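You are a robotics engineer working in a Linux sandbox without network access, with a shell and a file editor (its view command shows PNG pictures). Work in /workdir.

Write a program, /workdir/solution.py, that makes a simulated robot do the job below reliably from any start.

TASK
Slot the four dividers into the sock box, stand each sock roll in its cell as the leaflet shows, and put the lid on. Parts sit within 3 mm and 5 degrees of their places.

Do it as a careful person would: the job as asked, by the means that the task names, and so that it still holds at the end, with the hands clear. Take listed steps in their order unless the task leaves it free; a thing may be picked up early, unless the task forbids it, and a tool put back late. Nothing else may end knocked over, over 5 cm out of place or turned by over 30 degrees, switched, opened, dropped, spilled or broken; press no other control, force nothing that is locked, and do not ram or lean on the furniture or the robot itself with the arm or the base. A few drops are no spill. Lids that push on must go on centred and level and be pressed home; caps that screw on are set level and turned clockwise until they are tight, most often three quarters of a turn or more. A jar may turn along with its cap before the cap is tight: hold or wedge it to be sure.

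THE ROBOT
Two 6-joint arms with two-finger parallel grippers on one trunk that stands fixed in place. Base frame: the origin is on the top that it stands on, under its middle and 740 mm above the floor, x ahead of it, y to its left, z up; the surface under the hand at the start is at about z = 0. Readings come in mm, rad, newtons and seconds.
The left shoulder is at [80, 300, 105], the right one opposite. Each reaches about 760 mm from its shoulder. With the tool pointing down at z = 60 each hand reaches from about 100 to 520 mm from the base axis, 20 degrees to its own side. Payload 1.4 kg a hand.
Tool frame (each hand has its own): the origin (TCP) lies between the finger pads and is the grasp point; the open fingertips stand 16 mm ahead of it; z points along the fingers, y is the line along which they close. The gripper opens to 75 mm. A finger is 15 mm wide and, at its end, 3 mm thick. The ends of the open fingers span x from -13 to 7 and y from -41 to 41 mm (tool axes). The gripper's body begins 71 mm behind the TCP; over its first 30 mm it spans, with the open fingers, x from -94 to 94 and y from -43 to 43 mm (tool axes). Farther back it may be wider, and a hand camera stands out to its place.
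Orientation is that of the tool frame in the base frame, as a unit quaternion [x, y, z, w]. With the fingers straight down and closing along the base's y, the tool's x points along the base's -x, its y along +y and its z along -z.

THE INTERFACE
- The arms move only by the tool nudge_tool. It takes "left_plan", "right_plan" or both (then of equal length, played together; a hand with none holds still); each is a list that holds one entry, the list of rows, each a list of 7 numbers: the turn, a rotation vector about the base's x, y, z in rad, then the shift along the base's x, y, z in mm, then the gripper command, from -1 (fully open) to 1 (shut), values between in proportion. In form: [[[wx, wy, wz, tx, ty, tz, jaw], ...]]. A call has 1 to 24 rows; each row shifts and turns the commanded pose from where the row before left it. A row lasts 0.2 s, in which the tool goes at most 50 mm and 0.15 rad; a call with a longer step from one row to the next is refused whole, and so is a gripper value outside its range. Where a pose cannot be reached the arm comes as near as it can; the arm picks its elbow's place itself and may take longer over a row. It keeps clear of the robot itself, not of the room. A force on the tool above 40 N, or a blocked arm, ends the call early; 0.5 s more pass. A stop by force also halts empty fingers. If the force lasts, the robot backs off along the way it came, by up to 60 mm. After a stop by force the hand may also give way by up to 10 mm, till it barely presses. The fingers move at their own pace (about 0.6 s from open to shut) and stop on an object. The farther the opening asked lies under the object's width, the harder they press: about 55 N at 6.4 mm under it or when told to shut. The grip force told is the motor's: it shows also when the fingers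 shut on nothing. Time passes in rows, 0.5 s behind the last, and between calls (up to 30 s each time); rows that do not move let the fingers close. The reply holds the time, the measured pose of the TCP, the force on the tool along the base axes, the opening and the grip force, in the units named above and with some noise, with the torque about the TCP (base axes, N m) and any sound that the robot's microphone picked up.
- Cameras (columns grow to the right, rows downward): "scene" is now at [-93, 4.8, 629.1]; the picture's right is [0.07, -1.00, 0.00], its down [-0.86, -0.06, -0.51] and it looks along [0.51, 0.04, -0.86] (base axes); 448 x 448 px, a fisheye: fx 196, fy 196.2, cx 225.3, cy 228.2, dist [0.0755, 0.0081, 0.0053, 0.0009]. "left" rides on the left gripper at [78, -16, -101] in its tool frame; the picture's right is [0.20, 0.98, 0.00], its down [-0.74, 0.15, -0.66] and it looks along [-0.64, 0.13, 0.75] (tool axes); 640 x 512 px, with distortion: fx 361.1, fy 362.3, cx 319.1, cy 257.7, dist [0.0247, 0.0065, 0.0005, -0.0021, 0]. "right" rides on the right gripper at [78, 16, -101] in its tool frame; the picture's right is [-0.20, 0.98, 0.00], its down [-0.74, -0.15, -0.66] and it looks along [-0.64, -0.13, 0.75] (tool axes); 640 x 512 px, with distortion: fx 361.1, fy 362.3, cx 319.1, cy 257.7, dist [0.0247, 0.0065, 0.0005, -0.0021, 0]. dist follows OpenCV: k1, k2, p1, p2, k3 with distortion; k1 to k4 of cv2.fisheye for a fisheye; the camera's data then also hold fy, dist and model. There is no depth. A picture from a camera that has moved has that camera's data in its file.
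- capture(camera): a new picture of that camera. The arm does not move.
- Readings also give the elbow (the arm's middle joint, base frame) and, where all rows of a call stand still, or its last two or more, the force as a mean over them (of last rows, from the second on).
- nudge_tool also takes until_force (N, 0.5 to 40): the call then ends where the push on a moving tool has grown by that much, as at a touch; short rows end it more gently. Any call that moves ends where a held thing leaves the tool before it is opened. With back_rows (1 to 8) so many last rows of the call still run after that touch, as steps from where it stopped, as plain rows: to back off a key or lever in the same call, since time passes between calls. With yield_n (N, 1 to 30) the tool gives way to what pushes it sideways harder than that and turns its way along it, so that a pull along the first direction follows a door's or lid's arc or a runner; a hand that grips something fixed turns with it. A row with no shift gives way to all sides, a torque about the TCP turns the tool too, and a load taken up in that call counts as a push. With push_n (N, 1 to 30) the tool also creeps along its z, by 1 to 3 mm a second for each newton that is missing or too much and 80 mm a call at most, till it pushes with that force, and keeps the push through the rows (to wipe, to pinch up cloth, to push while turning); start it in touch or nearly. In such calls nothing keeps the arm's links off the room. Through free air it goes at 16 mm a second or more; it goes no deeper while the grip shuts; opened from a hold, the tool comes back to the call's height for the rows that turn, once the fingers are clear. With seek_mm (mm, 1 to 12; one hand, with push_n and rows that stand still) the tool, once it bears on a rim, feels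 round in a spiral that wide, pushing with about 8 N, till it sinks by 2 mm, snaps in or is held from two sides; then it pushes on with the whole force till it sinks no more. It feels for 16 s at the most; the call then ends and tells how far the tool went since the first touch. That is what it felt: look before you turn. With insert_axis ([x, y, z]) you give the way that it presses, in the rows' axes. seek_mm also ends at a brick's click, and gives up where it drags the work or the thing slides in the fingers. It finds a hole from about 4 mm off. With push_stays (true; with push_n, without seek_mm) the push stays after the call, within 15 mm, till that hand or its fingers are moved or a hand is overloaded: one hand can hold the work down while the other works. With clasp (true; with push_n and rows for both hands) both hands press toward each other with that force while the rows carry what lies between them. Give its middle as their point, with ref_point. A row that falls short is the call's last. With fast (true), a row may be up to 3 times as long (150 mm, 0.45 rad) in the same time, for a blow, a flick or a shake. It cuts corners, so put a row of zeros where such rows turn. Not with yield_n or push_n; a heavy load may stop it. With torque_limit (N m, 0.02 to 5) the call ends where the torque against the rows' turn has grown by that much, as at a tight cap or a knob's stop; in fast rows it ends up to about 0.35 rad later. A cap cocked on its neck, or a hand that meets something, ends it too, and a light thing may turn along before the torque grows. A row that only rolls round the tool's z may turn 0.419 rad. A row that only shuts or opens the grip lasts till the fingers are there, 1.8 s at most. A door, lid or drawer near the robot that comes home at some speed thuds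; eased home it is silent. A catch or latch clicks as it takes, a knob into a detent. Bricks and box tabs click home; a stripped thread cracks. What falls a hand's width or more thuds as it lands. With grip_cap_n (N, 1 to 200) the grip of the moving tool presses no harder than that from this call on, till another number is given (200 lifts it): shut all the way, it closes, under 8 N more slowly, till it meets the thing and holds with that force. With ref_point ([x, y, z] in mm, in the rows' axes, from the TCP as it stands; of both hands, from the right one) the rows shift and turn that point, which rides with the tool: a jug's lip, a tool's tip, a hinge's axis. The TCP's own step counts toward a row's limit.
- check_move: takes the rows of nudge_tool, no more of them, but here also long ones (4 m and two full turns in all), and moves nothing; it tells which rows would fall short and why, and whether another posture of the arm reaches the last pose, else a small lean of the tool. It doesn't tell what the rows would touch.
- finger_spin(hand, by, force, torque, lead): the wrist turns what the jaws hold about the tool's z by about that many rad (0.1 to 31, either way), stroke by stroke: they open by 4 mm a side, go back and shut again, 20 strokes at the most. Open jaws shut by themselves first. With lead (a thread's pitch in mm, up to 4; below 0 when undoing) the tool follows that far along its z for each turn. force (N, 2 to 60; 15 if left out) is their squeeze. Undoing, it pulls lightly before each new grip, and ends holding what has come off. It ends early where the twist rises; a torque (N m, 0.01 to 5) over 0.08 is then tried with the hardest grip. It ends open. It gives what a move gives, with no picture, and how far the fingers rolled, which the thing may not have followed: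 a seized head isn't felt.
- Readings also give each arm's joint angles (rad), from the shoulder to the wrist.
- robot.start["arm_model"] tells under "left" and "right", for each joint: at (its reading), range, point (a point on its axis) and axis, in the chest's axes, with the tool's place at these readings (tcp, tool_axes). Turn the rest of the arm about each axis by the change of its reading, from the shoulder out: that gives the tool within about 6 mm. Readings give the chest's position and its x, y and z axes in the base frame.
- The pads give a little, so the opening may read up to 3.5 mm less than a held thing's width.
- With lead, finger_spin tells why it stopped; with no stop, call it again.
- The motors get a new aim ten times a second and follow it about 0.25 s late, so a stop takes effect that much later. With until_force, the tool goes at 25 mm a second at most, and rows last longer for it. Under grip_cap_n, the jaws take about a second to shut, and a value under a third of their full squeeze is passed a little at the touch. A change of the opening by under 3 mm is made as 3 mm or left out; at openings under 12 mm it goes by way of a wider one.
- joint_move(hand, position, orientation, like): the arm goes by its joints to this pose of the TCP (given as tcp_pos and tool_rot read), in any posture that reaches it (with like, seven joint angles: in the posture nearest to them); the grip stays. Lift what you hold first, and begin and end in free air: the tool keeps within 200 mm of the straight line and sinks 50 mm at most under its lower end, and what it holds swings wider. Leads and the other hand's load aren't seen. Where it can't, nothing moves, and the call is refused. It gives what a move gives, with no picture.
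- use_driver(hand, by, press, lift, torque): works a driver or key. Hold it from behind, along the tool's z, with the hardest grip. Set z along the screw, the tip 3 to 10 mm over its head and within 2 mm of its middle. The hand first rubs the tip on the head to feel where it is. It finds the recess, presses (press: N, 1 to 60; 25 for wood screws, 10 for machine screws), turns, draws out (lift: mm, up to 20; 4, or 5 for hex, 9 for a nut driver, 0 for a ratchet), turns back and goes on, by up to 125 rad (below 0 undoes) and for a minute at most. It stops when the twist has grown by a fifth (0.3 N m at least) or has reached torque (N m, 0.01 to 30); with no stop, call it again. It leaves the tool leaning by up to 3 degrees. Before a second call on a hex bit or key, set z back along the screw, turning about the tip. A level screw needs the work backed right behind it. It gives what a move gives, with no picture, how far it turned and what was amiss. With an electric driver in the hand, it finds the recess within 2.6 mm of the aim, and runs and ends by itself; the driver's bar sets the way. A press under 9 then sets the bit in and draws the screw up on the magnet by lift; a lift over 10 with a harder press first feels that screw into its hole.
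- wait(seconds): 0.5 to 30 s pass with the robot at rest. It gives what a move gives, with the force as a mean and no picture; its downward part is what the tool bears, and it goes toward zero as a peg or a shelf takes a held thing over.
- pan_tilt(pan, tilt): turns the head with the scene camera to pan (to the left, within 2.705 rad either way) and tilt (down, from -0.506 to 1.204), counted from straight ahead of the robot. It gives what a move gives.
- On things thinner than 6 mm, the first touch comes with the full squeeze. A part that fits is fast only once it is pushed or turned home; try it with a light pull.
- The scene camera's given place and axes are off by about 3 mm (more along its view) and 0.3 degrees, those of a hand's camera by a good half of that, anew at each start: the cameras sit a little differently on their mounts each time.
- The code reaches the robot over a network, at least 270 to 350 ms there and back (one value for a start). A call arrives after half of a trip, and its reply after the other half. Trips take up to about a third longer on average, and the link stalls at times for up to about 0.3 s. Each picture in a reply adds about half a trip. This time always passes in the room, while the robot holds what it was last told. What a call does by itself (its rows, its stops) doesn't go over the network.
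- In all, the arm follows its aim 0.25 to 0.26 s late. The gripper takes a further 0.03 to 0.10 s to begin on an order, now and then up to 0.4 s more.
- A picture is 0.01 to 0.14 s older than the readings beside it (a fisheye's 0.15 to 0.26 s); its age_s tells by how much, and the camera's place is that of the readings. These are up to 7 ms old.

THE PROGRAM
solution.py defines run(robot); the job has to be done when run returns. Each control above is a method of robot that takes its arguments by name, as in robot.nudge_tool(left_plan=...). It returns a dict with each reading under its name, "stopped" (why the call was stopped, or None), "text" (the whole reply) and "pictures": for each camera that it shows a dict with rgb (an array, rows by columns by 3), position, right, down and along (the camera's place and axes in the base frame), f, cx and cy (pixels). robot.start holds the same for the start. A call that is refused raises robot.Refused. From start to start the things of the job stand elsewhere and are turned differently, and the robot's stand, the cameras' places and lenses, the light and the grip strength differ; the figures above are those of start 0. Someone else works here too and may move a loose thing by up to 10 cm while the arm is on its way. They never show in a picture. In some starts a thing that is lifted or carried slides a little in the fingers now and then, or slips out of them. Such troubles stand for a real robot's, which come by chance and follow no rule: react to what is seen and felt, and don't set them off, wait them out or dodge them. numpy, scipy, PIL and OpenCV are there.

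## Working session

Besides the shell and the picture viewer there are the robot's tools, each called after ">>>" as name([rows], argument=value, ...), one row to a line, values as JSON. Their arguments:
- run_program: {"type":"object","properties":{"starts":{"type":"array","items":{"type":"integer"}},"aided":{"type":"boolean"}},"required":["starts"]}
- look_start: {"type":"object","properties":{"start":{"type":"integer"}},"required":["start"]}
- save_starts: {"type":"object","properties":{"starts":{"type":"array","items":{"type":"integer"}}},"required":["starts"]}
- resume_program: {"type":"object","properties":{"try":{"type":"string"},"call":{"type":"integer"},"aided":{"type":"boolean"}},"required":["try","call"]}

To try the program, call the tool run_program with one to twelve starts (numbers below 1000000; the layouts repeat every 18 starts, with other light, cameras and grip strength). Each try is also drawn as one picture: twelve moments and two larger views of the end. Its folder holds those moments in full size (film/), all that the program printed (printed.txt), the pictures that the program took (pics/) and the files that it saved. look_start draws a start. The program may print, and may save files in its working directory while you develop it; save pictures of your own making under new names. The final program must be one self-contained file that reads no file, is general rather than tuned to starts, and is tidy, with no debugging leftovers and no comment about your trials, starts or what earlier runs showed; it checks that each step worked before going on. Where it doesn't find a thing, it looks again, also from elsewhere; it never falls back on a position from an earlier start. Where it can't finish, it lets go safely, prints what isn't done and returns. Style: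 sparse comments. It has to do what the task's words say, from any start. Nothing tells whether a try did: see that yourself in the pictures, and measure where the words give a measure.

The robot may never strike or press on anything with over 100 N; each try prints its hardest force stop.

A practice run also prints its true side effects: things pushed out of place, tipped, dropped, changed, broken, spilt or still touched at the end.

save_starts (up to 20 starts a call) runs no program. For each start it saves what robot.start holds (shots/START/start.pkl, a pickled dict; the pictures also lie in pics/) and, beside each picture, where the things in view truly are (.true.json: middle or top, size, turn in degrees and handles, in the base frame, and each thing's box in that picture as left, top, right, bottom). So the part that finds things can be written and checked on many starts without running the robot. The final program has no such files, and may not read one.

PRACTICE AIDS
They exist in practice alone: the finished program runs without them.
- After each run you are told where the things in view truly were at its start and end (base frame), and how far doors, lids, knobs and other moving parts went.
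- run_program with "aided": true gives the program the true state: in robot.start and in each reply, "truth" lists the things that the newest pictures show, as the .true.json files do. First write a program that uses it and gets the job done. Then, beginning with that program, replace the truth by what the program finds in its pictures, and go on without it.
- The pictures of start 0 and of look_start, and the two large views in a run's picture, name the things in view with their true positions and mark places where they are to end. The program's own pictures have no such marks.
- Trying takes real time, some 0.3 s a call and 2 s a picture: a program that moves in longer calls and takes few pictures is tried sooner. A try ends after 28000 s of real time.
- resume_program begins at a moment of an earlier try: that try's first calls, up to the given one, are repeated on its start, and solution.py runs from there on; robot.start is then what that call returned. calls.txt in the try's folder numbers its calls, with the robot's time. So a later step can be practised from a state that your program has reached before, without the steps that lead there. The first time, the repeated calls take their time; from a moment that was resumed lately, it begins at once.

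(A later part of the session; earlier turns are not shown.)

```bash
cd /workdir && cat src/c_view.py src/d_find.py
```

```text
# ---------------------------------------------------------------- pictures

class View:
    """A picture with its lens; T is the camera's frame."""

    def __init__(self, picture, table=100.0):
        self.rgb = cv2.GaussianBlur(np.asarray(picture['rgb'], np.float32), (0, 0), 0.6) + 4
        self.size = np.array(self.rgb.shape[1::-1])
        self.f, self.c = np.array([picture['f'], picture.get('fy', picture['f'])]), np.array([picture['cx'], picture['cy']])
        self.k = np.r_[picture.get('dist', []), np.zeros(5)]
        self.fisheye = picture.get('model') == 'fisheye'
        self.T = frame(picture['position'], Rot.from_matrix(np.array([picture[a] for a in ('right', 'down', 'along')]).T).as_matrix())
        self.free = np.ones(self.rgb.shape[:2], np.uint8)
        self.balance(table)

    def balance(self, table):
        """Measures colours against the table's: tone holds the logs of brightness, red to green and blue to green."""
        r, g, b = np.moveaxis(self.rgb / np.float32(table), -1, 0)
        self.light = (r + g + 0.5 * b) / 2.5
        self.channels = np.stack([r - b, self.light, 4 * r - 5.8 * g + 1.8 * b], -1)
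        self.tone = np.log(np.stack([np.cbrt(r * g * b), r / g, b / g], -1))
        warm = self.tone[..., 1] - self.tone[..., 2]
        self.wood = np.clip((warm - 0.25) / 0.25, 0, 1) * (self.tone[..., 1] < 0.75 * warm) * (self.tone[..., 1] > 0.1)

    def pixels(self, P):
        """Pixels of points in the camera's frame."""
        x, y, z = np.moveaxis(P, -1, 0)
        k = self.k
        if self.fisheye:
            r = np.hypot(x, y) + 1e-9
            t = np.minimum(np.arctan2(r, z), 1.5)
            s = t * np.polyval([*k[3::-1], 1], t * t) / r
            return np.stack([x * s, y * s], -1) * self.f + self.c
        z = np.maximum(z, 0.3 * np.hypot(x, y) + 1e-6)
        x, y = x / z, y / z
        r2 = x * x + y * y
        s = np.polyval([k[4], k[1], k[0], 1], np.minimum(r2, 2))
        return np.stack([x * s + 2 * k[2] * x * y + k[3] * (r2 + 2 * x * x), y * s + 2 * k[3] * x * y + k[2] * (r2 + 2 * y * y)], -1) * self.f + self.c

    def project(self, P):
        return self.pixels(apply(inv(self.T), P))

    def at(self, image, uv):
        flat = uv.reshape(-1, uv.shape[-2], 2).astype(np.float32)
        return cv2.remap(image, flat, None, cv2.INTER_LINEAR).reshape(uv.shape[:-1] + image.shape[2:])

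    def sample(self, image, P):
        """An image's values at points of the room, and whether these are in sight."""
        uv = self.project(P)
        return self.at(image, uv), self.at(self.free, uv) > 0

    def hide(self, P, pad=3):
        """Marks the outline of points in the camera's frame as covered."""
        if not self.fisheye:
            a, b = P[P[:, 2] > 5, None], P[P[:, 2] <= 5]
            P = np.r_[a[:, 0], (a + (b - a) * (a[..., 2:] - 5) / (a[..., 2:] - b[:, 2:])).reshape(-1, 3)]
            if not len(P):
                return
            area, P = cv2.intersectConvexConvex(cv2.convexHull(np.float32(P[:, :2] / P[:, 2:])), np.float32([[-1, -1], [1, -1], [1, 1], [-1, 1]]))
            if area <= 0:
                return
            P = np.c_[P[:, 0], np.ones(len(P))]
        hull = cv2.convexHull(self.pixels(P).round().astype(np.int32))
        cv2.fillConvexPoly(self.free, hull, 0)
        cv2.polylines(self.free, [hull], True, 0, 2 * pad + 1)

    def cover(self, solids, pad=1):
        for solid in solids:
            self.hide(apply(inv(self.T), solid.hull()), pad)


WARM, LIGHT, RED, ANY = range(4)  # oak is the warmest thing in sight, walnut the reddest


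def edge(a, b, side, channel, step=5.0, weight=1.0):
    """Rows of point, tangent, the side on which the channel is higher, that channel and a weight."""
    a, b = np.asarray(a, float), np.asarray(b, float)
    n = max(1, round(np.linalg.norm(b - a) / step))
    return np.c_[a + np.outer((np.arange(n) + 0.5) / n, b - a), np.tile([*unit(b - a), *side, channel, weight], (n, 1))]


def sides(half):
    """Outward normal, tangent, distance and half length of a rectangle's sides."""
    return [(s * u, t, a, b) for u, t, (a, b) in ((X, Y, half), (Y, X, half[::-1])) for s in (1, -1)]


def profiles(view, E, T, reach):
    """Contrast across each edge point in sight, and how its pixel moves across the edge with a twist of T."""
    P = apply(T, E[:, :3])
    uv = view.pixels(P)
    keep = (P[:, 2] > 20) & (uv > 3).all(1) & (uv < view.size - 4).all(1)
    E, P, uv = E[keep], P[keep], uv[keep]
    if not len(E):
        return E, uv, np.zeros((0, 2 * reach + 1)), np.zeros(0, bool), np.zeros((0, 6))
    t = unit(view.pixels(P + E[:, 3:6] @ T[:3, :3].T) - uv)
    n = t @ [[0, 1], [-1, 0]]
    n *= np.where(((view.pixels(P + E[:, 6:9] @ T[:3, :3].T) - uv) * n).sum(1) < 0, -1, 1)[:, None]
    across = uv[:, None] + np.arange(-reach - 1, reach + 2)[:, None] * n[:, None]
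    value = sum(view.at(view.channels, across + s * t[:, None]) for s in (-2, 0, 2)) / 3
    g = (value[:, 2:] - value[:, :-2]) / (uniform_filter1d(value[..., 1], 9, axis=1)[:, 1:-1, None] + 0.1)
    g = np.choose(E[:, 9:10].astype(int), [*np.moveaxis(g, 2, 0), np.linalg.norm(g[..., :2], axis=2)])
    free = view.at(view.free, across[:, 1:-1]) > 0
    J = np.stack([((view.pixels(apply(T @ twist(d), E[:, :3])) - uv) * n).sum(1) / d.sum() for d in np.diag([1e-4] * 3 + [0.02] * 3)], 1)
    return E, uv, g * free, free.all(1), J


class Fit:
    """Fits a model's edges, from the frame T with the covariance C; model(eye) lists the edges seen from eye."""

    def __init__(self, view, model, T, C, search=50):
        self.T, self.C, self.hits, self.share, self.strain, self.good = T, C, 0, 0.0, 0.0, False
        start, prior, d = inv(view.T) @ T, np.linalg.inv(C), np.zeros(6)

        def look(reach):
            T = start @ twist(d)
            return profiles(view, model(inv(T)[:3, 3]), T, reach)

        if search:
            E, _, g, _, J = look(search)
            if len(E) < 8:
                return
            rng, S, strength = np.random.default_rng(0), 1.5 * C, np.tanh(np.maximum(g, 0) / 0.1).astype(np.float32)
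            for blur in np.geomspace(max(search / 8, 1.5), 1, 8):
                soft = cv2.GaussianBlur(strength, (0, 1), blur) * np.sqrt(blur) * E[:, 10:11]
                D = rng.multivariate_normal(d, S, 1200, method='cholesky')
                k = np.clip((D @ J.T).round().astype(int) + search, 0, 2 * search)
                best = D[np.argsort(0.5 * ((D @ prior) * D).sum(1) - soft[np.arange(len(E)), k].sum(1))[:60]]
                d, S = best[:20].mean(0), 1.3 * np.cov(best.T) + 1e-4 * C
        for reach in (2, 2, 2) if view.fisheye else (6, 4, 3, 3, 2):
            E, uv, g, free, J = look(reach + 1)
            if free.sum() < 8:
                return
            k = 1 + np.argmax(g[:, 1:-1] * np.exp(-0.25 * np.linspace(-1, 1, 2 * reach + 1) ** 2), 1)
            a, b, c = (g[np.arange(len(g)), k + i] for i in (-1, 0, 1))
            good = free & (b > 0.025) & (b >= np.maximum(a, c))
            off = k - reach - 1 + np.clip(0.5 * (a - c) / np.minimum(a - 2 * b + c, -1e-6), -0.5, 0.5)
            step = np.zeros(6)
            for _ in range(6):
                w = good * E[:, 10] * np.minimum(b / 0.1, 1) ** 2 / (1 + ((off - J @ step) / (0.3 * reach)) ** 2) ** 2 / 0.8 ** 2
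                H = J.T @ (J * w[:, None])
                step = np.linalg.solve(H + prior, J.T @ (w * off) - prior @ d)
            d = untwist(twist(d) @ twist(step))
        self.edges, self.uv, self.free, self.hit = E, uv, free, good & (np.abs(off - J @ step) < 1)
        self.T, self.C, self.d, self.H = T @ twist(d), np.linalg.inv(H + prior), d, H
        self.pull = (H + prior) @ d
        self.hits, self.share, self.strain = self.hit.sum(), self.hit.sum() / free.sum(), d @ prior @ d


# ---------------------------------------------------------------- finding things

# Tones of the socks, as View.tone measures them.
SOCKS = {'black': (-0.8, 0.02, 0.02), 'grey': (-0.02, 0.01, 0.0), 'white': (0.45, 0.03, -0.04),
         'blue': (-0.31, -0.28, 0.43), 'green': (-0.41, -0.4, -0.34), 'teal': (-0.27, -0.62, 0.01),
         'red': (-0.41, 0.79, -0.04), 'yellow': (0.0, 0.17, -0.87), 'pink': (0.22, 0.38, 0.11)}
MAP_X, MAP_Y = np.arange(-240, 960, 4.0), np.arange(-640, 1000, 4.0)
MAP = grid(MAP_X, MAP_Y).reshape(len(MAP_X), len(MAP_Y), 2)


def level(P, z):
    return np.concatenate([P[..., :2], np.full(P.shape[:-1] + (1,), z)], -1)


def outline(half, z, step=12.0):
    return np.concatenate([edge(u * a - t * b + z * Z, u * a + t * b + z * Z, u, 0, step)[:, :3] for u, t, a, b in sides(half)])


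def match(view, image, inside, outside, yaws=(0.0,), hidden=0.5):
    """For each yaw, a map of the table: the image's mean at a shape's inside points less that at its outside points."""
    points = np.r_[inside, outside]
    weights = np.r_[np.full(len(inside), 1 / len(inside)), np.full(len(outside), -1 / len(outside))]
    half = int(np.linalg.norm(points[:, :2], axis=1).max() / 4) + 1
    score = np.zeros((len(yaws), *MAP.shape[:2]), np.float32)
    for z in np.unique(points[:, 2]):
        value, free = view.sample(image, level(MAP, z))
        plane, on = np.float32((value - hidden) * free), points[:, 2] == z
        for k, yaw in enumerate(yaws):
            kernel = np.zeros((2 * half + 1,) * 2, np.float32)
            np.add.at(kernel, tuple(((points[on] @ rot(Z * yaw).T)[:, :2] / 4).round().astype(int).T + half), weights[on])
            score[k] += cv2.filter2D(plane, -1, kernel, borderType=cv2.BORDER_CONSTANT)
    return score


def best_match(score, yaws):
    k, i, j = np.unravel_index(score.argmax(), score.shape)
    return upright([*MAP[i, j], 0], yaws[k]), score.max()


def flat(turn, shift, rise=0.5):
    """Covariance for a thing that stands on the table."""
    return np.diag(np.array([0.1 * DEG, 0.1 * DEG, turn * DEG, shift, shift, rise]) ** 2)


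def levelled(T, z=0.0):
    return upright([T[0, 3], T[1, 3], z], yaw_of(T))


def box_outline(eye):
    return np.concatenate([edge(u * a - t * (b - 5) + Z * z, u * a + t * (b - 5) + Z * z, -u, WARM, 8)
                           for u, t, a, b in sides(BOX) for z in [RIM if eye @ u < a else 0]])


def find_box(view):
    yaws = np.arange(-90, 90, 4) * DEG
    T, score = best_match(match(view, view.wood, np.r_[outline(BOX - 7, 0), outline(BOX - 7, RIM), outline(BOX / 2, RIM)],
                                np.r_[outline(BOX + 45, 0), outline(BOX + 25, RIM)], yaws), yaws)
    fit = Fit(view, box_outline, T, flat(3, 8), 8)
    if score > 0.4 and fit.share > 0.5:
        T = levelled(fit.T)
        return T if T[:3, 0] @ T[:3, 3] > 0 else T @ upright([0, 0, 0], np.pi)


def frame_edges(half, bar, z):
    """Both borders of a wooden frame's lit top."""
    return np.concatenate([edge(u * (a - d) - t * (b - d - 3) + Z * z, u * (a - d) + t * (b - d - 3) + Z * z, u * s, LIGHT)
                           for u, t, a, b in sides(half) for d, s in ((0, -1), (bar, 1))])


def lid_edges(eye):
    """The lid's frame has its origin under the plug."""
    P = ring(KNOB_R, KNOB_TOP, 32)
    knob = [edge(a, b, -unit(a * [1, 1, 0]), WARM) for a, b in zip(P, np.roll(P, 1, 0)) if (eye - a)[:2] @ a[:2] < 0]
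    return np.concatenate([frame_edges(BOX, LID_BAR, LID_TOP), *knob])


def find_lid(view):
    yaws = np.arange(-90, 90, 3) * DEG
    T, score = best_match(match(view, view.wood, outline(BOX - LID_BAR / 2, LID_TOP),
                                np.r_[outline(BOX - 35, LID_TOP), outline(BOX + 14, LID_TOP)], yaws), yaws)
    fit = Fit(view, lid_edges, T, flat(2, 5), 4)
    if score > 0.35 and fit.share > 0.4:
        return levelled(fit.T)


def sheet_edges(eye):
    """The leaflet's frame has its origin at the middle of its lower edge, z up the sheet and y to its left."""
    w, h = SHEET[0] / 2, SHEET[1]
    return np.r_[edge(-Y * w, Y * w, Z, LIGHT), edge(Z * h - Y * w, Z * h + Y * w, -Z, LIGHT),
                 edge(Y * w, Y * w + Z * h, -Y, LIGHT), edge(-Y * w, Z * h - Y * w, Y, LIGHT)]


def find_sheet(view, box):
    lean = frame(R=rot(Y * SHEET_LEAN))
    inside = apply(lean, np.r_[grid([0], np.arange(-200, 201, 20), [9]), grid([0], [-203, 203], [40, 80, 120])])
    outside = np.r_[grid([-12], np.arange(-200, 201, 20), [0]), apply(lean, grid([0], [-222, 222], [9, 40, 80, 120]))]
    yaws = yaw_of(box) + np.arange(-40, 41, 2) * DEG
    score = match(view, np.clip((view.light - 1.1) / 0.4, 0, 1) * (view.wood < 0.5), inside, outside, yaws)
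    T, score = best_match(score * (apply(inv(box), level(MAP, 0))[..., 0] > BOX[0]), yaws)
    C = adjoint(inv(lean)) @ flat(1.5, 5) @ adjoint(inv(lean)).T + np.diag([0, 2 * DEG, 0, 0, 0, 0]) ** 2
    fit = Fit(view, sheet_edges, T @ lean, C, 6)
    if score > 0.4:
        return fit.T


def box_edges(eye):
    E = []
    for u, t, a, b in sides(BOX):
        E.append(edge(u * a - t * (b - 3) + Z * RIM, u * a + t * (b - 3) + Z * RIM, -u, WARM if eye @ u < a else LIGHT))
        E.append(edge(u * (a - WALL) - t * (b - 10) + Z * RIM, u * (a - WALL) + t * (b - 10) + Z * RIM, u, LIGHT))
    return np.concatenate(E)


def spirals(view, T, reach):
    """Centres, scores and tones of the socks' spirals in the plane of T, the best first."""
    x, y = np.mgrid[-19:20, -19:20]
    r, angle = np.hypot(x, y), np.arctan2(y, x)
    window = np.clip((18 - r) / 3, 0, 1) * np.clip(r / 3, 0, 1)
    window /= window.sum()
    wave = np.exp(1j * (r * 2 * np.pi / SPIRAL - angle))
    sectors = window * np.maximum(np.cos(angle - np.arange(8)[:, None, None] * np.pi / 4), 0) ** 2 * 4
    axis = np.arange(-reach - 19, reach + 20)
    tone, free = view.sample(view.tone, apply(T, grid(axis, axis, [0])).reshape(len(axis), len(axis), 3))
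    detail = np.clip(tone[..., 0] - cv2.GaussianBlur(tone[..., 0], (0, 0), 2.5), -0.15, 0.15) * free
    power, seen = (fftconvolve(a, window, 'valid') for a in (detail ** 2, free * 1.0))
    answer = fftconvolve(detail, (window * wave)[::-1, ::-1], 'valid')
    score = np.abs(answer) / np.sqrt(power + 0.015 ** 2) * (seen > 0.8)
    found = []
    for i, j in np.argwhere((score == maximum_filter(score, 35)) & (score > 0.3)):
        if min(i, j) > 0 and max(i, j) < 2 * reach:
            patch = np.s_[i:i + 39, j:j + 39]
            fine = [0.5 * (a - c) / (a - 2 * b + c) for a, b, c in (score[i - 1:i + 2, j], score[i, j - 1:j + 2])]
            match = (sectors * detail[patch] * (wave * np.conj(answer[i, j])).real).sum((1, 2)) / abs(answer[i, j])
            even = np.sort(match / np.sqrt((sectors * detail[patch] ** 2).sum((1, 2)) + 0.015 ** 2))[:4].mean()
            if even > 0.2:
                found.append((apply(T, np.r_[np.array([i, j]) - reach + fine, 0]), even, np.median(tone[patch][(r < 17) & free[patch]], 0)))
    return sorted(found, key=lambda f: -f[1])


def tone_gap(tone, name):
    """How far a tone lies from a sock's, in standard deviations."""
    want = np.array(SOCKS[name])
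    return np.linalg.norm((tone - want) / np.r_[0.2, np.full(2, 0.04 + 0.1 * np.linalg.norm(want[1:]))], axis=-1)


def table_top(view, limit, known):
    """A map of the table: the hull of its grey within a limiting map, and of what is known to stand on it."""
    tone, free = view.sample(view.tone, level(MAP, 0))
    grey = np.uint8((np.abs(tone) < [0.3, 0.05, 0.05]).all(-1) & free & limit)
    _, label, stats, _ = cv2.connectedComponentsWithStats(cv2.erode(grey, np.ones((7, 7))))
    hull = cv2.convexHull(cv2.findNonZero(np.uint8((label == 1 + stats[1:, 4].argmax()) | known)))
    return cv2.erode(cv2.fillConvexPoly(np.zeros_like(grey), hull, 1), np.ones((5, 5))) > 0


def roll_hints(view):
    """A map of how likely the scene picture makes a roll. Grey shows by its shaded foot, white by its top."""
    shade, maps = view.tone[..., 0], []
    plain = (np.abs(view.tone[..., 1:]) < 0.09).all(-1)
    bare = plain & (np.abs(shade + 0.12) < 0.33)
    for name, tone in SOCKS.items():
        if name == 'grey':
            around = cv2.medianBlur(np.uint8(np.clip(128 + 100 * shade, 0, 255)), 31) / 100 - 1.28
            like = np.clip(cv2.GaussianBlur(np.abs(shade - around), (0, 0), 1.5) / 0.15, 0, 1) * plain * (np.abs(shade + 0.2) < 0.45)
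        else:
            lit = view.tone + np.clip(tone[0] - shade, 0, 0.1 if name == 'white' else 0.7)[..., None] * X
            like = np.clip(3.5 - tone_gap(lit, name), 0, 1) * ~bare
        heights = {'grey': (-8, 12), 'white': (52, 64)}.get(name, (4, 32, 60))
        inside, outside = np.concatenate([ring(r, z, 8) for r in (8, 17) for z in heights]), np.r_[ring(42, heights[0]), ring(42, heights[-1])]
        maps.append(match(view, np.float32(np.maximum(like, 0.15 * ~bare)), inside, outside, hidden=0.2)[0])
    return np.max(maps, 0)


def rack_hints(view):
    """A map of how much wood stands about each place."""
    return match(view, view.wood, np.concatenate([ring(r, TALL / 2, r // 3) for r in (30, 60, 90, 120)]), ring(220, 0, 40), hidden=0)[0]


def divider_edges(kind, held=False):
    """The divider's frame has its origin at the middle of its lower edge."""
    x, y, c, channel = LENGTH[kind] / 2, THICK[kind] / 2, CHAMFER, ANY if held else WARM if kind == 'long' else RED
    corners = np.array([[x - c, 0, TALL], [c - x, 0, TALL], [-x, 0, TALL - c], [-x, 0, c], [c - x, 0, 0], [x - c, 0, 0], [x, 0, c], [x, 0, TALL - c]])
    ahead = np.roll(corners, -1, 0)
    normals = unit(np.cross(Y, ahead - corners))

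    def model(eye):
        E, seen = [], ((eye - corners) * normals).sum(1) > 0
        for k, (a, b, n) in enumerate(zip(corners, ahead, normals)):
            if held or n[2] > -0.5:
                for t in (Y, -Y):
                    if seen[k] != (eye @ t > y):
                        E.append(edge(a + t * y, b + t * y, -n - t, channel, 3))
                    elif seen[k] and n[2] > 0.9:
                        E.append(edge(a + t * y, b + t * y, -t, LIGHT, 3))
            if seen[k] != seen[k - 1]:
                E.append(edge(a - Y / 2, a + Y / 2, -n - normals[k - 1], channel, weight=4))
            elif seen[k] and abs(a[0]) == x:
                E.append(edge(a - Y / 2, a + Y / 2, Z, LIGHT, weight=3))
        return np.concatenate(E)
    return model


def find_dividers(views, T, clear):
    """Kinds and frames of the dividers that stand about the frame T, roughly along its x, where clear(points) holds."""
    along, across, slopes = np.arange(-260, 261, 2.0), np.arange(-220, 221.0), np.arange(-0.5, 0.5, 0.008)
    ridges, tones = [], []
    for z in TALL + np.array([0, 4, 8]):
        P = apply(T, grid(along, across, [z])).reshape(len(along), len(across), 3)
        total = count = tone = 0
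        for view in views:
            value, free = view.sample(view.channels, P)
            value = cv2.GaussianBlur(value, (0, 0), 0.7, sigmaY=1.5)
            beside = np.maximum(np.roll(value, 4, 1), np.roll(value, -4, 1))
            ridge = (value - beside)[..., [WARM, RED]].max(-1) / (value[..., LIGHT] + 0.2)
            free = cv2.erode(np.uint8(free), np.ones((3, 9)))
            total += free * (np.clip(ridge / 0.12, 0, 1) * (value[..., WARM] > 0.2 * value[..., LIGHT]) * clear(P) - 0.35)
            count, tone = count + free, tone + value * free[..., None]
        ridges.append(np.float32(total / np.maximum(count, 1)))
        tones.append(tone)
    found = []
    while len(found) < 6:
        best = (0,)
        for k, ridge in enumerate(ridges):
            for slope in slopes:
                straight = cv2.warpAffine(ridge, np.array([[1, 2 * slope, along[0] * slope], [0, 1, 0]]), ridge.shape[::-1], flags=17)
                sums = np.cumsum(straight, 0)
                sums = sums[110:] - sums[:-110]
                i, j = np.unravel_index(sums.argmax(), sums.shape)
                best = max(best, (sums[i, j], k, slope, i, j))
        if best[0] < 20:
            break
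        _, k, slope, i, j = best
        line = np.arange(len(along)), np.clip(j + along * slope, 0, len(across) - 1).round().astype(int)
        tone = (tones[k][line] * np.maximum(ridges[k][line], 0)[:, None])[i:i + 110].sum(0)
        kind = 'short' if tone[RED] > tone[WARM] else 'long'
        n = round(LENGTH[kind] / 2 / np.hypot(1, slope))
        sums = np.convolve(ridges[k][line], np.ones(n), 'same')
        x = np.average(along, weights=np.exp(sums - sums.max()))
        found.append((kind, T @ upright([x, across[j] + x * slope, 4 * k], np.arctan(slope))))
        for ridge in ridges:
            ridge[(np.abs(across - across[j] - along[:, None] * slope) < 10) & (np.abs(along - x) < n + 30)[:, None]] = -0.35
    return found


def read_panel(view, sheet):
    """The leaflet's view from above: names of the rolls by cell, back row first and from the left."""
    fit = Fit(view, sheet_edges, sheet, spread(2, 8), 40)
    discs = PANEL + grid([0], [0], [24.5, 0, -24.5])[:, None] + grid([0], [29.3, 0, -29.3], [0])
    tone, free = view.sample(view.tone, apply(fit.T, discs.reshape(9, 1, 3) + ring(5.5, 0)[:, ::-1]))
    tone = np.median(tone, 1) - [np.median(tone[..., 0]) + 0.15, 0.05, -0.08]
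    cost = np.array([tone_gap(tone / 0.65, name) for name in SOCKS]).T
    cells, names = linear_sum_assignment(cost ** 2)
    if fit.share > 0.5 and free.all() and cost[cells, names].max() < 5:
        return [list(SOCKS)[k] for k in names]
```

```bash
cd /workdir && cat src/e_things.py && sed -n 1,330p src/f_job.py
```

```text
# ---------------------------------------------------------------- the things

PAD = frame([2, 0, -5])  # the tool's frame from the middle of its pads


class Divider:
    width, opening, leans = 4.0, 15.0, range(0, 31, 5)

    def __init__(self, kind, T):
        self.name, self.T, self.placed = kind, T, False
        self.half, self.edges = LENGTH[kind] / 2, divider_edges(kind)
        self.balls = np.c_[grid(np.linspace(3 - self.half, self.half - 3, 15), [0], [3, TALL - 3]), np.full(30, 3)]

    def solids(self):
        return [block(self.T, [self.half, self.width / 2], TALL)]

    def grasps(self, lean):
        """Costs and frames of the tool. The camera has to see the end behind the fingers."""
        return [((60 - end) / 5, upright([0, 0, 0], yaw) @ tool_at([end - self.half, 0, TALL - 14], 0, lean) @ PAD)
                for yaw in (0, np.pi) for end in (60, 48, 42, 36)]


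class Roll:
    width, opening, leans = 2 * ROLL_R, 66.0, range(0, 41, 5)
    balls = np.r_[np.c_[ring(ROLL_R - 4, 4, 8), np.full(8, 4)], [[0, 0, ROLL_H / 2, ROLL_R]]]

    def __init__(self, T):
        self.name, self.T, self.placed, self.tones = None, T, False, []

    def solids(self):
        return [block(self.T, [0, 0], ROLL_H, ROLL_R)]

    def grasps(self, lean):
        return [(0, tool_at([0, 0, ROLL_H - 15], yaw, lean) @ PAD) for yaw in np.arange(0, 360, 15) * DEG]


class Lid:
    width, opening, leans = 2 * KNOB_R, 54.0, range(0, 46, 5)
    balls = np.c_[outline(BOX - 5, 5, 25), np.full(len(outline(BOX - 5, 5, 25)), 6)]
    edges = staticmethod(lid_edges)

    def __init__(self, T):
        self.name, self.T, self.placed = 'lid', T, False

    def solids(self):
        return [block(self.T, BOX, LID_TOP), block(self.T, [0, 0], KNOB_TOP, KNOB_R)]

    def grasps(self, lean):
        return [(0, tool_at([0, 0, KNOB_TOP - 6], yaw, lean) @ PAD) for yaw in np.arange(0, 360, 10) * DEG]


def border(T, bar, height):
    """The four sides of a frame as big as the box."""
    return [block(T @ frame(u * (a - bar / 2)), np.abs(u * bar / 2 + t * b)[:2], height) for u, t, a, b in sides(BOX)]


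def turned(T, n):
    return [T @ upright([0, 0, 0], 2 * np.pi * k / n) for k in range(n)]


# ---------------------------------------------------------------- the job

SLOTS = [('long', upright([s * PITCH[0] / 2, 0, FLOOR], np.pi / 2)) for s in (1, -1)]
SLOTS += [('short', upright([0, s * PITCH[1] / 2, FLOOR])) for s in (-1, 1)]
CELLS = level(grid([1, 0, -1], [1, 0, -1]) * PITCH, FLOOR)
GROUND = level(MAP, 0)


class NoView(Trouble):
    """The arm cannot get its camera there."""


class Job:
    def __init__(self, robot):
        self.robot = robot
        self.arms = [Arm(robot, name, np.array([0, 0, 105.0])) for name in ('left', 'right')]
        self.box = self.sheet = self.plan = self.busy = None
        self.things, self.samples = [], {}

    # ---- the room

    def loose(self, kind):
        return [thing for thing in self.things if isinstance(thing, kind) and not thing.placed]

    def other(self, arm):
        return self.arms[arm is self.arms[0]]

    def solids(self, arm, but=None):
        solids = MAST + self.other(arm).body()[:4]
        if self.sheet is not None:
            top = apply(inv(self.box) @ self.sheet, Z * SHEET[1])[0]
            solids += border(self.box, WALL, RIM) + [Solid(self.sheet @ frame([20, 0, SHEET[1] / 2]), [20, *SHEET / 2]),
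                                                     Solid(self.box @ frame(X * (top + 545)), [500, 3000, 3000])]
        return solids + [solid for thing in self.things if thing not in (but, arm.held) for solid in thing.solids()]

    def park(self, arm):
        if np.abs(arm.q[0] + 125 * DEG) > 0.1:
            for raised in arm.raised[[2, 4]] if self.sheet is None else arm.raised[[4]]:
                arm.travel(np.r_[-125 * DEG, raised[1:]], self.solids(arm))

    def travel(self, arm, q):
        self.park(self.other(arm))
        arm.travel(q, self.solids(arm))

    def survey(self):
        """Looks over the table with the arms out of the way."""
        for pan, tilt in ((0.3, 1.0), (0.6, 0.9), (0.0, 1.1)):
            for arm in self.arms:
                self.park(arm)
            self.robot.pan_tilt(pan=pan, tilt=tilt)
            view = View(self.robot.capture(camera='scene')['pictures']['scene'])
            colour = np.median(view.sample(view.rgb, grid(np.arange(60, 260, 8), np.arange(-200, 150, 8), [0]))[0], 0)
            view.balance(colour)
            view.cover(MAST + self.arms[0].body() + self.arms[1].body())
            if self.box is None:
                self.box = find_box(view)
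            if self.sheet is None and self.box is not None:
                self.sheet = find_sheet(view, self.box)
            if not any(isinstance(thing, Lid) for thing in self.things) and (T := find_lid(view)) is not None:
                self.things.append(Lid(T))
            lids = [thing.solids()[0] for thing in self.things if isinstance(thing, Lid)]
            if self.sheet is not None and lids:
                break
        else:
            raise Trouble('box, lid or leaflet not found')
        wood = [block(self.box, BOX, RIM), *lids]
        limit = apply(inv(self.box), GROUND)[..., 0] < (inv(self.box) @ self.sheet)[0, 3] + 100
        self.top = table_top(view, limit, np.min([solid.gap(GROUND) for solid in wood], 0) < 40)
        view.cover(wood + [Solid(self.sheet @ frame(Z * SHEET[1] / 2), [0, *SHEET / 2])])
        far = np.linalg.norm(MAP - self.box[:2, 3], axis=2) / 2000
        self.rack = GROUND[self.top][(rack_hints(view) - far)[self.top].argmax()]
        self.hints = roll_hints(view) - far
        self.unseen = self.top & (apply(inv(self.sheet), GROUND)[..., 0] < -20) & (wood[0].gap(GROUND + Z * 5) > 20)
        for arm in self.arms:
            self.samples.setdefault(arm.name, [colour])

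    # ---- the hands' cameras

    def look(self, arm, need_box=False):
        """Takes a picture, and from it what it shows of the held thing, the box and the rolls."""
        samples, held = self.samples[arm.name], arm.held
        view = arm.look(self.robot.capture(camera=arm.name)['pictures'][arm.name], np.median(samples, 0))
        view.bare = view.free.copy()
        view.cover(MAST + self.other(arm).body() + arm.body()[-2:])
        if held:
            held.T = arm.pose() @ arm.hold
            view.cover(border(held.T, LID_BAR, LID_TOP) + held.solids()[1:] if isinstance(held, Lid) else held.solids(), 10)
        P = GROUND[::3, ::3][self.top[::3, ::3]]
        P = P[(block(self.box, BOX, RIM).gap(P + Z) > 60) & (np.linalg.norm(P - view.T[:3, 3], axis=1) < 450)]
        colour, free = view.sample(view.rgb, P)
        grey = free & (np.abs(view.sample(view.tone, P)[0]) < [0.8, 0.2, 0.2]).all(1)
        if grey.sum() > 20 and not isinstance(held, Lid):
            samples += list(colour[grey][::8])
            view.balance(np.median(samples, 0))
        view.box = arm.fix(view, box_edges, self.box)
        if need_box and not view.box.good:
            raise Trouble('the box is not where it was')
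        if not held and len(self.things) and sum(thing.placed for thing in self.things) < 13:
            self.note_rolls(view)
        return view

    def note_rolls(self, view):
        free = view.free.copy()
        view.cover([block(self.box @ frame(Z * ROLL_H), BOX, RIM - ROLL_H), Solid(self.sheet @ frame(Z * 185), [0, SHEET[0] / 2, 115])])
        eye = view.T[:3, 3]
        for p, score, tone in spirals(view, frame(level(eye + unit(view.T[:3, 2] * [1, 1, 0]) * 120, GROOVE)), 280):
            if min(tone_gap(tone, name) for name in SOCKS) < 4:
                near = [roll for roll in self.loose(Roll) if np.linalg.norm((roll.T[:3, 3] - p)[:2]) < 40]
                roll = near[0] if near else Roll(None)
                roll.T, roll.seen_in, roll.tones = frame(level(p, 0)), view, roll.tones + [tone]
                self.things = [thing for thing in self.things if thing not in near] + [roll]

        sight = cv2.erode(view.free, np.ones((75, 75)), borderValue=0)

        def plain(P, reach):
            return view.sample(sight, level(P, GROOVE))[0] * (np.linalg.norm(level(P, GROOVE) - eye, axis=-1) < reach) > 0

        self.things = [thing for thing in self.things if thing not in self.loose(Roll) or thing.seen_in is view or not plain(thing.T[None, :3, 3], 260)[0]]
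        self.unseen &= ~plain(GROUND, 330)
        view.free = free

    def view(self, arm, P, yaw=None, dist=280, angle=26, **needs):
        """Looks at a point from about that far, along about that yaw."""
        if yaw is None:
            yaw = np.arctan2(*(P - arm.kin.base)[1::-1])
        options = grid(np.arange(-180, 180, 12), np.arange(0, 46, 5), [0.8, 0.9, 1, 1.12, 1.25])
        sight = dist * np.array([-np.sin(angle * DEG), 0.1 * arm.side, np.cos(angle * DEG)])
        self.park(self.other(arm))
        arm.opening = 75.0
        for batch in np.array_split(options[np.argsort(np.abs(options - [0, 10, 1]) @ [1, 0.5, 100])], 15):
            poses = [tool_at([0, 0, 0], yaw + turn * DEG, lean * DEG) for turn, lean, _ in batch]
            q = arm.solve([shifted(T, P - apply(T, arm.mount[:3, 3] + k * sight)) for T, k in zip(poses, batch[:, 2])])
            good = (arm.kin.margin(q) > 0.06) & (arm.gaps(q, self.solids(arm)) > [18, ROLL_H + 18]).all(1)
            if good.any():
                self.travel(arm, q[good.argmax()])
                return self.look(arm, **needs)
        raise NoView(f'no view for the {arm.name} arm')

    def calibrate(self, arm):
        """Learns where the arm truly is, from several views of the box."""
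        if arm.calibrated:
            return
        P = apply(self.box, [0, 0, RIM])
        P -= unit((P - arm.kin.base) * [1, 1, 0]) * np.clip(np.linalg.norm(P - arm.kin.base) - 480, 0, 100)
        for turn in (-5, 50, -60):
            self.view(arm, P, np.arctan2(*(P - arm.kin.base)[1::-1]) + turn * DEG, need_box=True)
        arm.calibrated = True

    def read_leaflet(self):
        for turn, dist in ((0, 300), (15, 340), (-15, 270)):
            self.plan = read_panel(self.view(self.arms[0], apply(self.sheet, PANEL), yaw_of(self.sheet) + turn * DEG, dist, 20), self.sheet)
            if self.plan:
                return
        raise Trouble('cannot read the leaflet')

    # ---- taking things

    def rate(self, arm, poses, lift, solids, width):
        """What each pose of the tool costs, if it is also to rise straight from there."""
        q = arm.solve(poses)
        margin = np.minimum(arm.kin.margin(q), arm.kin.margin(arm.solve([shifted(T, Z * lift) for T in poses])))
        cost, good = np.full(len(q), np.inf), margin > 0.04
        if good.any():
            gap = (arm.gaps(q[good], solids, width) - [0, 5]).min(1)
            cost[good] = np.where(gap > 0.5, 60 * np.exp(-gap / 4) + 40 * np.exp(-margin[good] / 0.12) + 3 * np.abs(q[good, 4:]).sum(1), np.inf)
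        return cost

    def choose(self, arm, thing, ends, lift):
        """The cost, the tool's frame in the thing's and the thing's end frame that suit the arm best."""
        self.park(self.other(arm))
        best, solids = (np.inf, None, None), self.solids(arm, thing)
        for lean in thing.leans:
            if lean / 2 < best[0]:
                costs, grasps = zip(*thing.grasps(lean * DEG))
                costs = lean / 2 + np.array(costs) + self.rate(arm, [thing.T @ G for G in grasps], 15, solids, thing.opening)
                pairs = [(k, E) for k in np.argsort(costs)[:max(2, 40 // len(ends))] if costs[k] < best[0] for E in ends]
                if pairs:
                    total = costs[[k for k, _ in pairs]] + self.rate(arm, [E @ grasps[k] for k, E in pairs], lift, solids, thing.width + 9)
                    k, E = pairs[total.argmin()]
                    best = min(best, (total.min(), grasps[k], E), key=lambda b: b[0])
        return best

    def locate(self, arm, thing):
        view = self.look(arm)
        if isinstance(thing, Roll):
            found = thing.seen_in is view
        else:
            fit = view.fit = Fit(view, thing.edges, thing.T, spread([0.4, 0.4, 2], [8, 8 if isinstance(thing, Lid) else 4, 3]), 40)
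            if found := fit.hits > 40 and fit.share > 0.55:
                thing.T = levelled(fit.T, fit.T[2, 3])
        if not found:
            if thing in self.things:
                self.things.remove(thing)
            raise Trouble(f'the {thing.name} is not where it was')

    def take(self, arm, thing, ends, lift):
        """Grasps a thing so that it can be set down at one of the end frames, and returns that frame."""
        for _ in range(3):
            _, G, end = self.choose(arm, thing, ends, lift)
            if G is None:
                raise Trouble(f'no grasp on the {thing.name}')
            before, arm.opening = thing.T, 75.0
            self.travel(arm, arm.way_up(before @ G, 60, 25)[-1])
            self.locate(arm, thing)
            if np.linalg.norm((thing.T - before)[:3, 3]) < 12:
                break
        self.grasp(arm, thing, G, thing.opening)
        return end

    def grasp(self, arm, thing, G, opening):
        way = arm.way_up(thing.T @ G, 30)
        arm.grip(opening)
        arm.glide(arm.pose(way[-1]))
        arm.settle(arm.pose(way[-1]), near=1.5, turn=0.012)
        arm.follow(way[-3::-2], 12)
        arm.settle(thing.T @ G, near=0.8, turn=0.008)
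        arm.grip(0.0)
        arm.held, arm.hold = thing, inv(arm.pose()) @ thing.T
        if isinstance(thing, Divider):
            arm.hold = twist(untwist(arm.hold @ G) * [0, 1, 0, 1, 0, 1]) @ inv(G)
        else:
            arm.hold[1, 3] -= apply(arm.hold, G[2, 3] * Z)[1]
        self.check_grip(arm)

    def check_grip(self, arm):
        thing = arm.held
        if abs(arm.width + 1 - thing.width) > 1.5 + thing.width / 12:
            raise Trouble(f'the {thing.name} is not in the fingers')

    def lift(self, arm, height):
        arm.follow(arm.way_up(arm.pose(), height)[1:], 20)

    def release(self, arm, opening):
        arm.held.T = arm.pose() @ arm.hold
        arm.grip(opening)
        arm.held = None

    def in_hand(self, arm, view, model, C):
        """Measures how the held thing sits in the fingers."""
        view.free = view.bare
        fit = view.fit = Fit(view, model, arm.pose() @ arm.hold, C, 25)
        if fit.share > 0.5:
            arm.hold = inv(arm.pose()) @ fit.T
        return fit

    # ---- dividers

    def find_dividers(self, arm):
        T = upright(self.rack, yaw_of(self.box) + np.pi / 2)
        if T[:3, 0] @ (self.rack - arm.kin.base) < 0:
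            T = turned(T, 2)[1]
        views = [self.view(arm, apply(T, [x, y, TALL]), yaw_of(T), 280, 25) for x, y in ((-80, 70), (-30, 0), (-50, -60))]
        found = find_dividers(views, T, lambda P: block(self.box, BOX, RIM).gap(P) > 8)
        self.things = [thing for thing in self.things if thing not in self.loose(Divider)] + [Divider(*f) for f in found]

    def slot(self, kind, place):
        arm, ends = self.arms[0], turned(self.box @ place, 2)
        if not any(thing.name == kind for thing in self.loose(Divider)):
            self.find_dividers(arm)
        options = [thing for thing in self.loose(Divider) if thing.name == kind]
        if not options:
            raise Trouble(f'no {kind} divider found')
        thing = min(options, key=lambda thing: self.choose(arm, thing, ends, 90)[0])
        end = self.take(arm, thing, ends, 90)
        behind = X * np.sign(arm.hold[0, 0])

        def tool(height, yaw=0.0):
            return end @ upright(Z * (height - FLOOR), yaw) @ inv(arm.hold)

        arm.glide(shifted(arm.pose(), Z * 15), 10, 0)
        self.lift(arm, 85 - thing.T[2, 3])
        yaw = max((-15 * DEG, 15 * DEG), key=lambda yaw: arm.kin.margin(arm.solve([tool(92, yaw)]))[0])
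        self.show_end(arm, arm.solve([tool(96, yaw)])[0], behind * (thing.half - 10))
        self.in_hand(arm, self.look(arm), divider_edges(kind, True), spread([0.3, 1.5, 0.25], [3, 1.5, 3]))
        arm.centre(apply(arm.hold, apply(inv(arm.hold), [0, 0, 0]) * [1, 0, 1])[1])
        self.travel(arm, arm.solve([tool(96, yaw)])[0])
        self.look(arm, need_box=True)
        arm.sink(tool(0, yaw), [90, 85], 9, 0.4)
        arm.glide(tool(70, yaw), 10, 0)
        arm.glide(tool(70), 10, 0)
        mouth = 55 if kind == 'long' else 31
        arm.glide(tool(mouth + 12), 8, 0)
        self.look(arm, need_box=True)
        arm.sink(tool(mouth), [9, 6.5, 4, 2], 9, 0.4)
        if arm.sink(tool(mouth), [0, -2, -4, -7, -11, -16], 4) > -12 or arm.sink(tool(FLOOR), np.arange(mouth - 28, -7, -5), 8) > 2:
            raise Trouble(f'the {kind} divider does not go in')
        self.release(arm, thing.opening)
        self.lift(arm, 70)
        thing.T, thing.placed = end, True
        self.view(arm, apply(end, Z * TALL + behind * 20), yaw_of(end) + np.pi * (behind[0] > 0), 240, 28, need_box=True)

    def show_end(self, arm, q, end):
        """Swings the held divider from these joint angles till the camera sees its end against the bare table."""
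        options = q + np.outer(sorted(np.arange(-90, 91, 5) * DEG, key=abs), np.eye(6)[0])
        T = arm.chain(options)[0]
        eye, ends = (T @ arm.mount)[:, :3, 3], [(T @ arm.hold @ frame(end + Z * z))[:, :3, 3] for z in (0, TALL)]
        behind = np.array([eye + (P - eye) * (eye[:, 2:] - z) / (eye - P)[:, 2:] for P in ends for z in (5, 40, 75)])
        clear = np.min([solid.gap(behind).min(0) for solid in self.solids(arm) + [block(self.box, BOX, RIM), post(self.rack, 110, 20)]], 0)
        good = (arm.kin.margin(options) > 0.02) & (arm.gaps(options, self.solids(arm))[:, 0] > 12)
        self.travel(arm, options[np.where(good, np.minimum(clear, 12), -99).argmax()])

    # ---- rolls

    def name_rolls(self):
        """Names the loose rolls by their tones, and returns the names that are left over."""
        rolls, names = self.loose(Roll), [name for name in SOCKS if not any(thing.placed and thing.name == name for thing in self.things)]
        cost = np.array([tone_gap(np.median(roll.tones, 0) + 0.1 * X, name) for roll in rolls for name in names]).reshape(len(rolls), len(names))
        for roll in rolls:
            roll.name = None
        for i, j in zip(*linear_sum_assignment(np.minimum(cost, 5) ** 2)):
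            rolls[i].name = names[j] if cost[i, j] < 4 else None
        return set(names) - {roll.name for roll in rolls}

    def find_rolls(self):
        far, arm = np.linalg.norm(GROUND - self.arms[0].kin.base, axis=2) > 620, self.arms[0]
        while self.name_rolls() and self.unseen.any():
            k = np.where(self.unseen, self.hints + 0.2 * (far == (arm.side < 0)), -9).argmax()
            P, arm = GROUND.reshape(-1, 3)[k], self.arms[int(far.flat[k])]
            self.unseen &= np.linalg.norm(GROUND - P, axis=2) > 40
            self.calibrate(arm)
            try:
                self.view(arm, P + Z * GROOVE, dist=240, angle=27)
            except NoView:
                pass

    def carry(self, arm, end):
        """Lifts the held roll over everything and sets it down."""
        self.lift(arm, 92)
```

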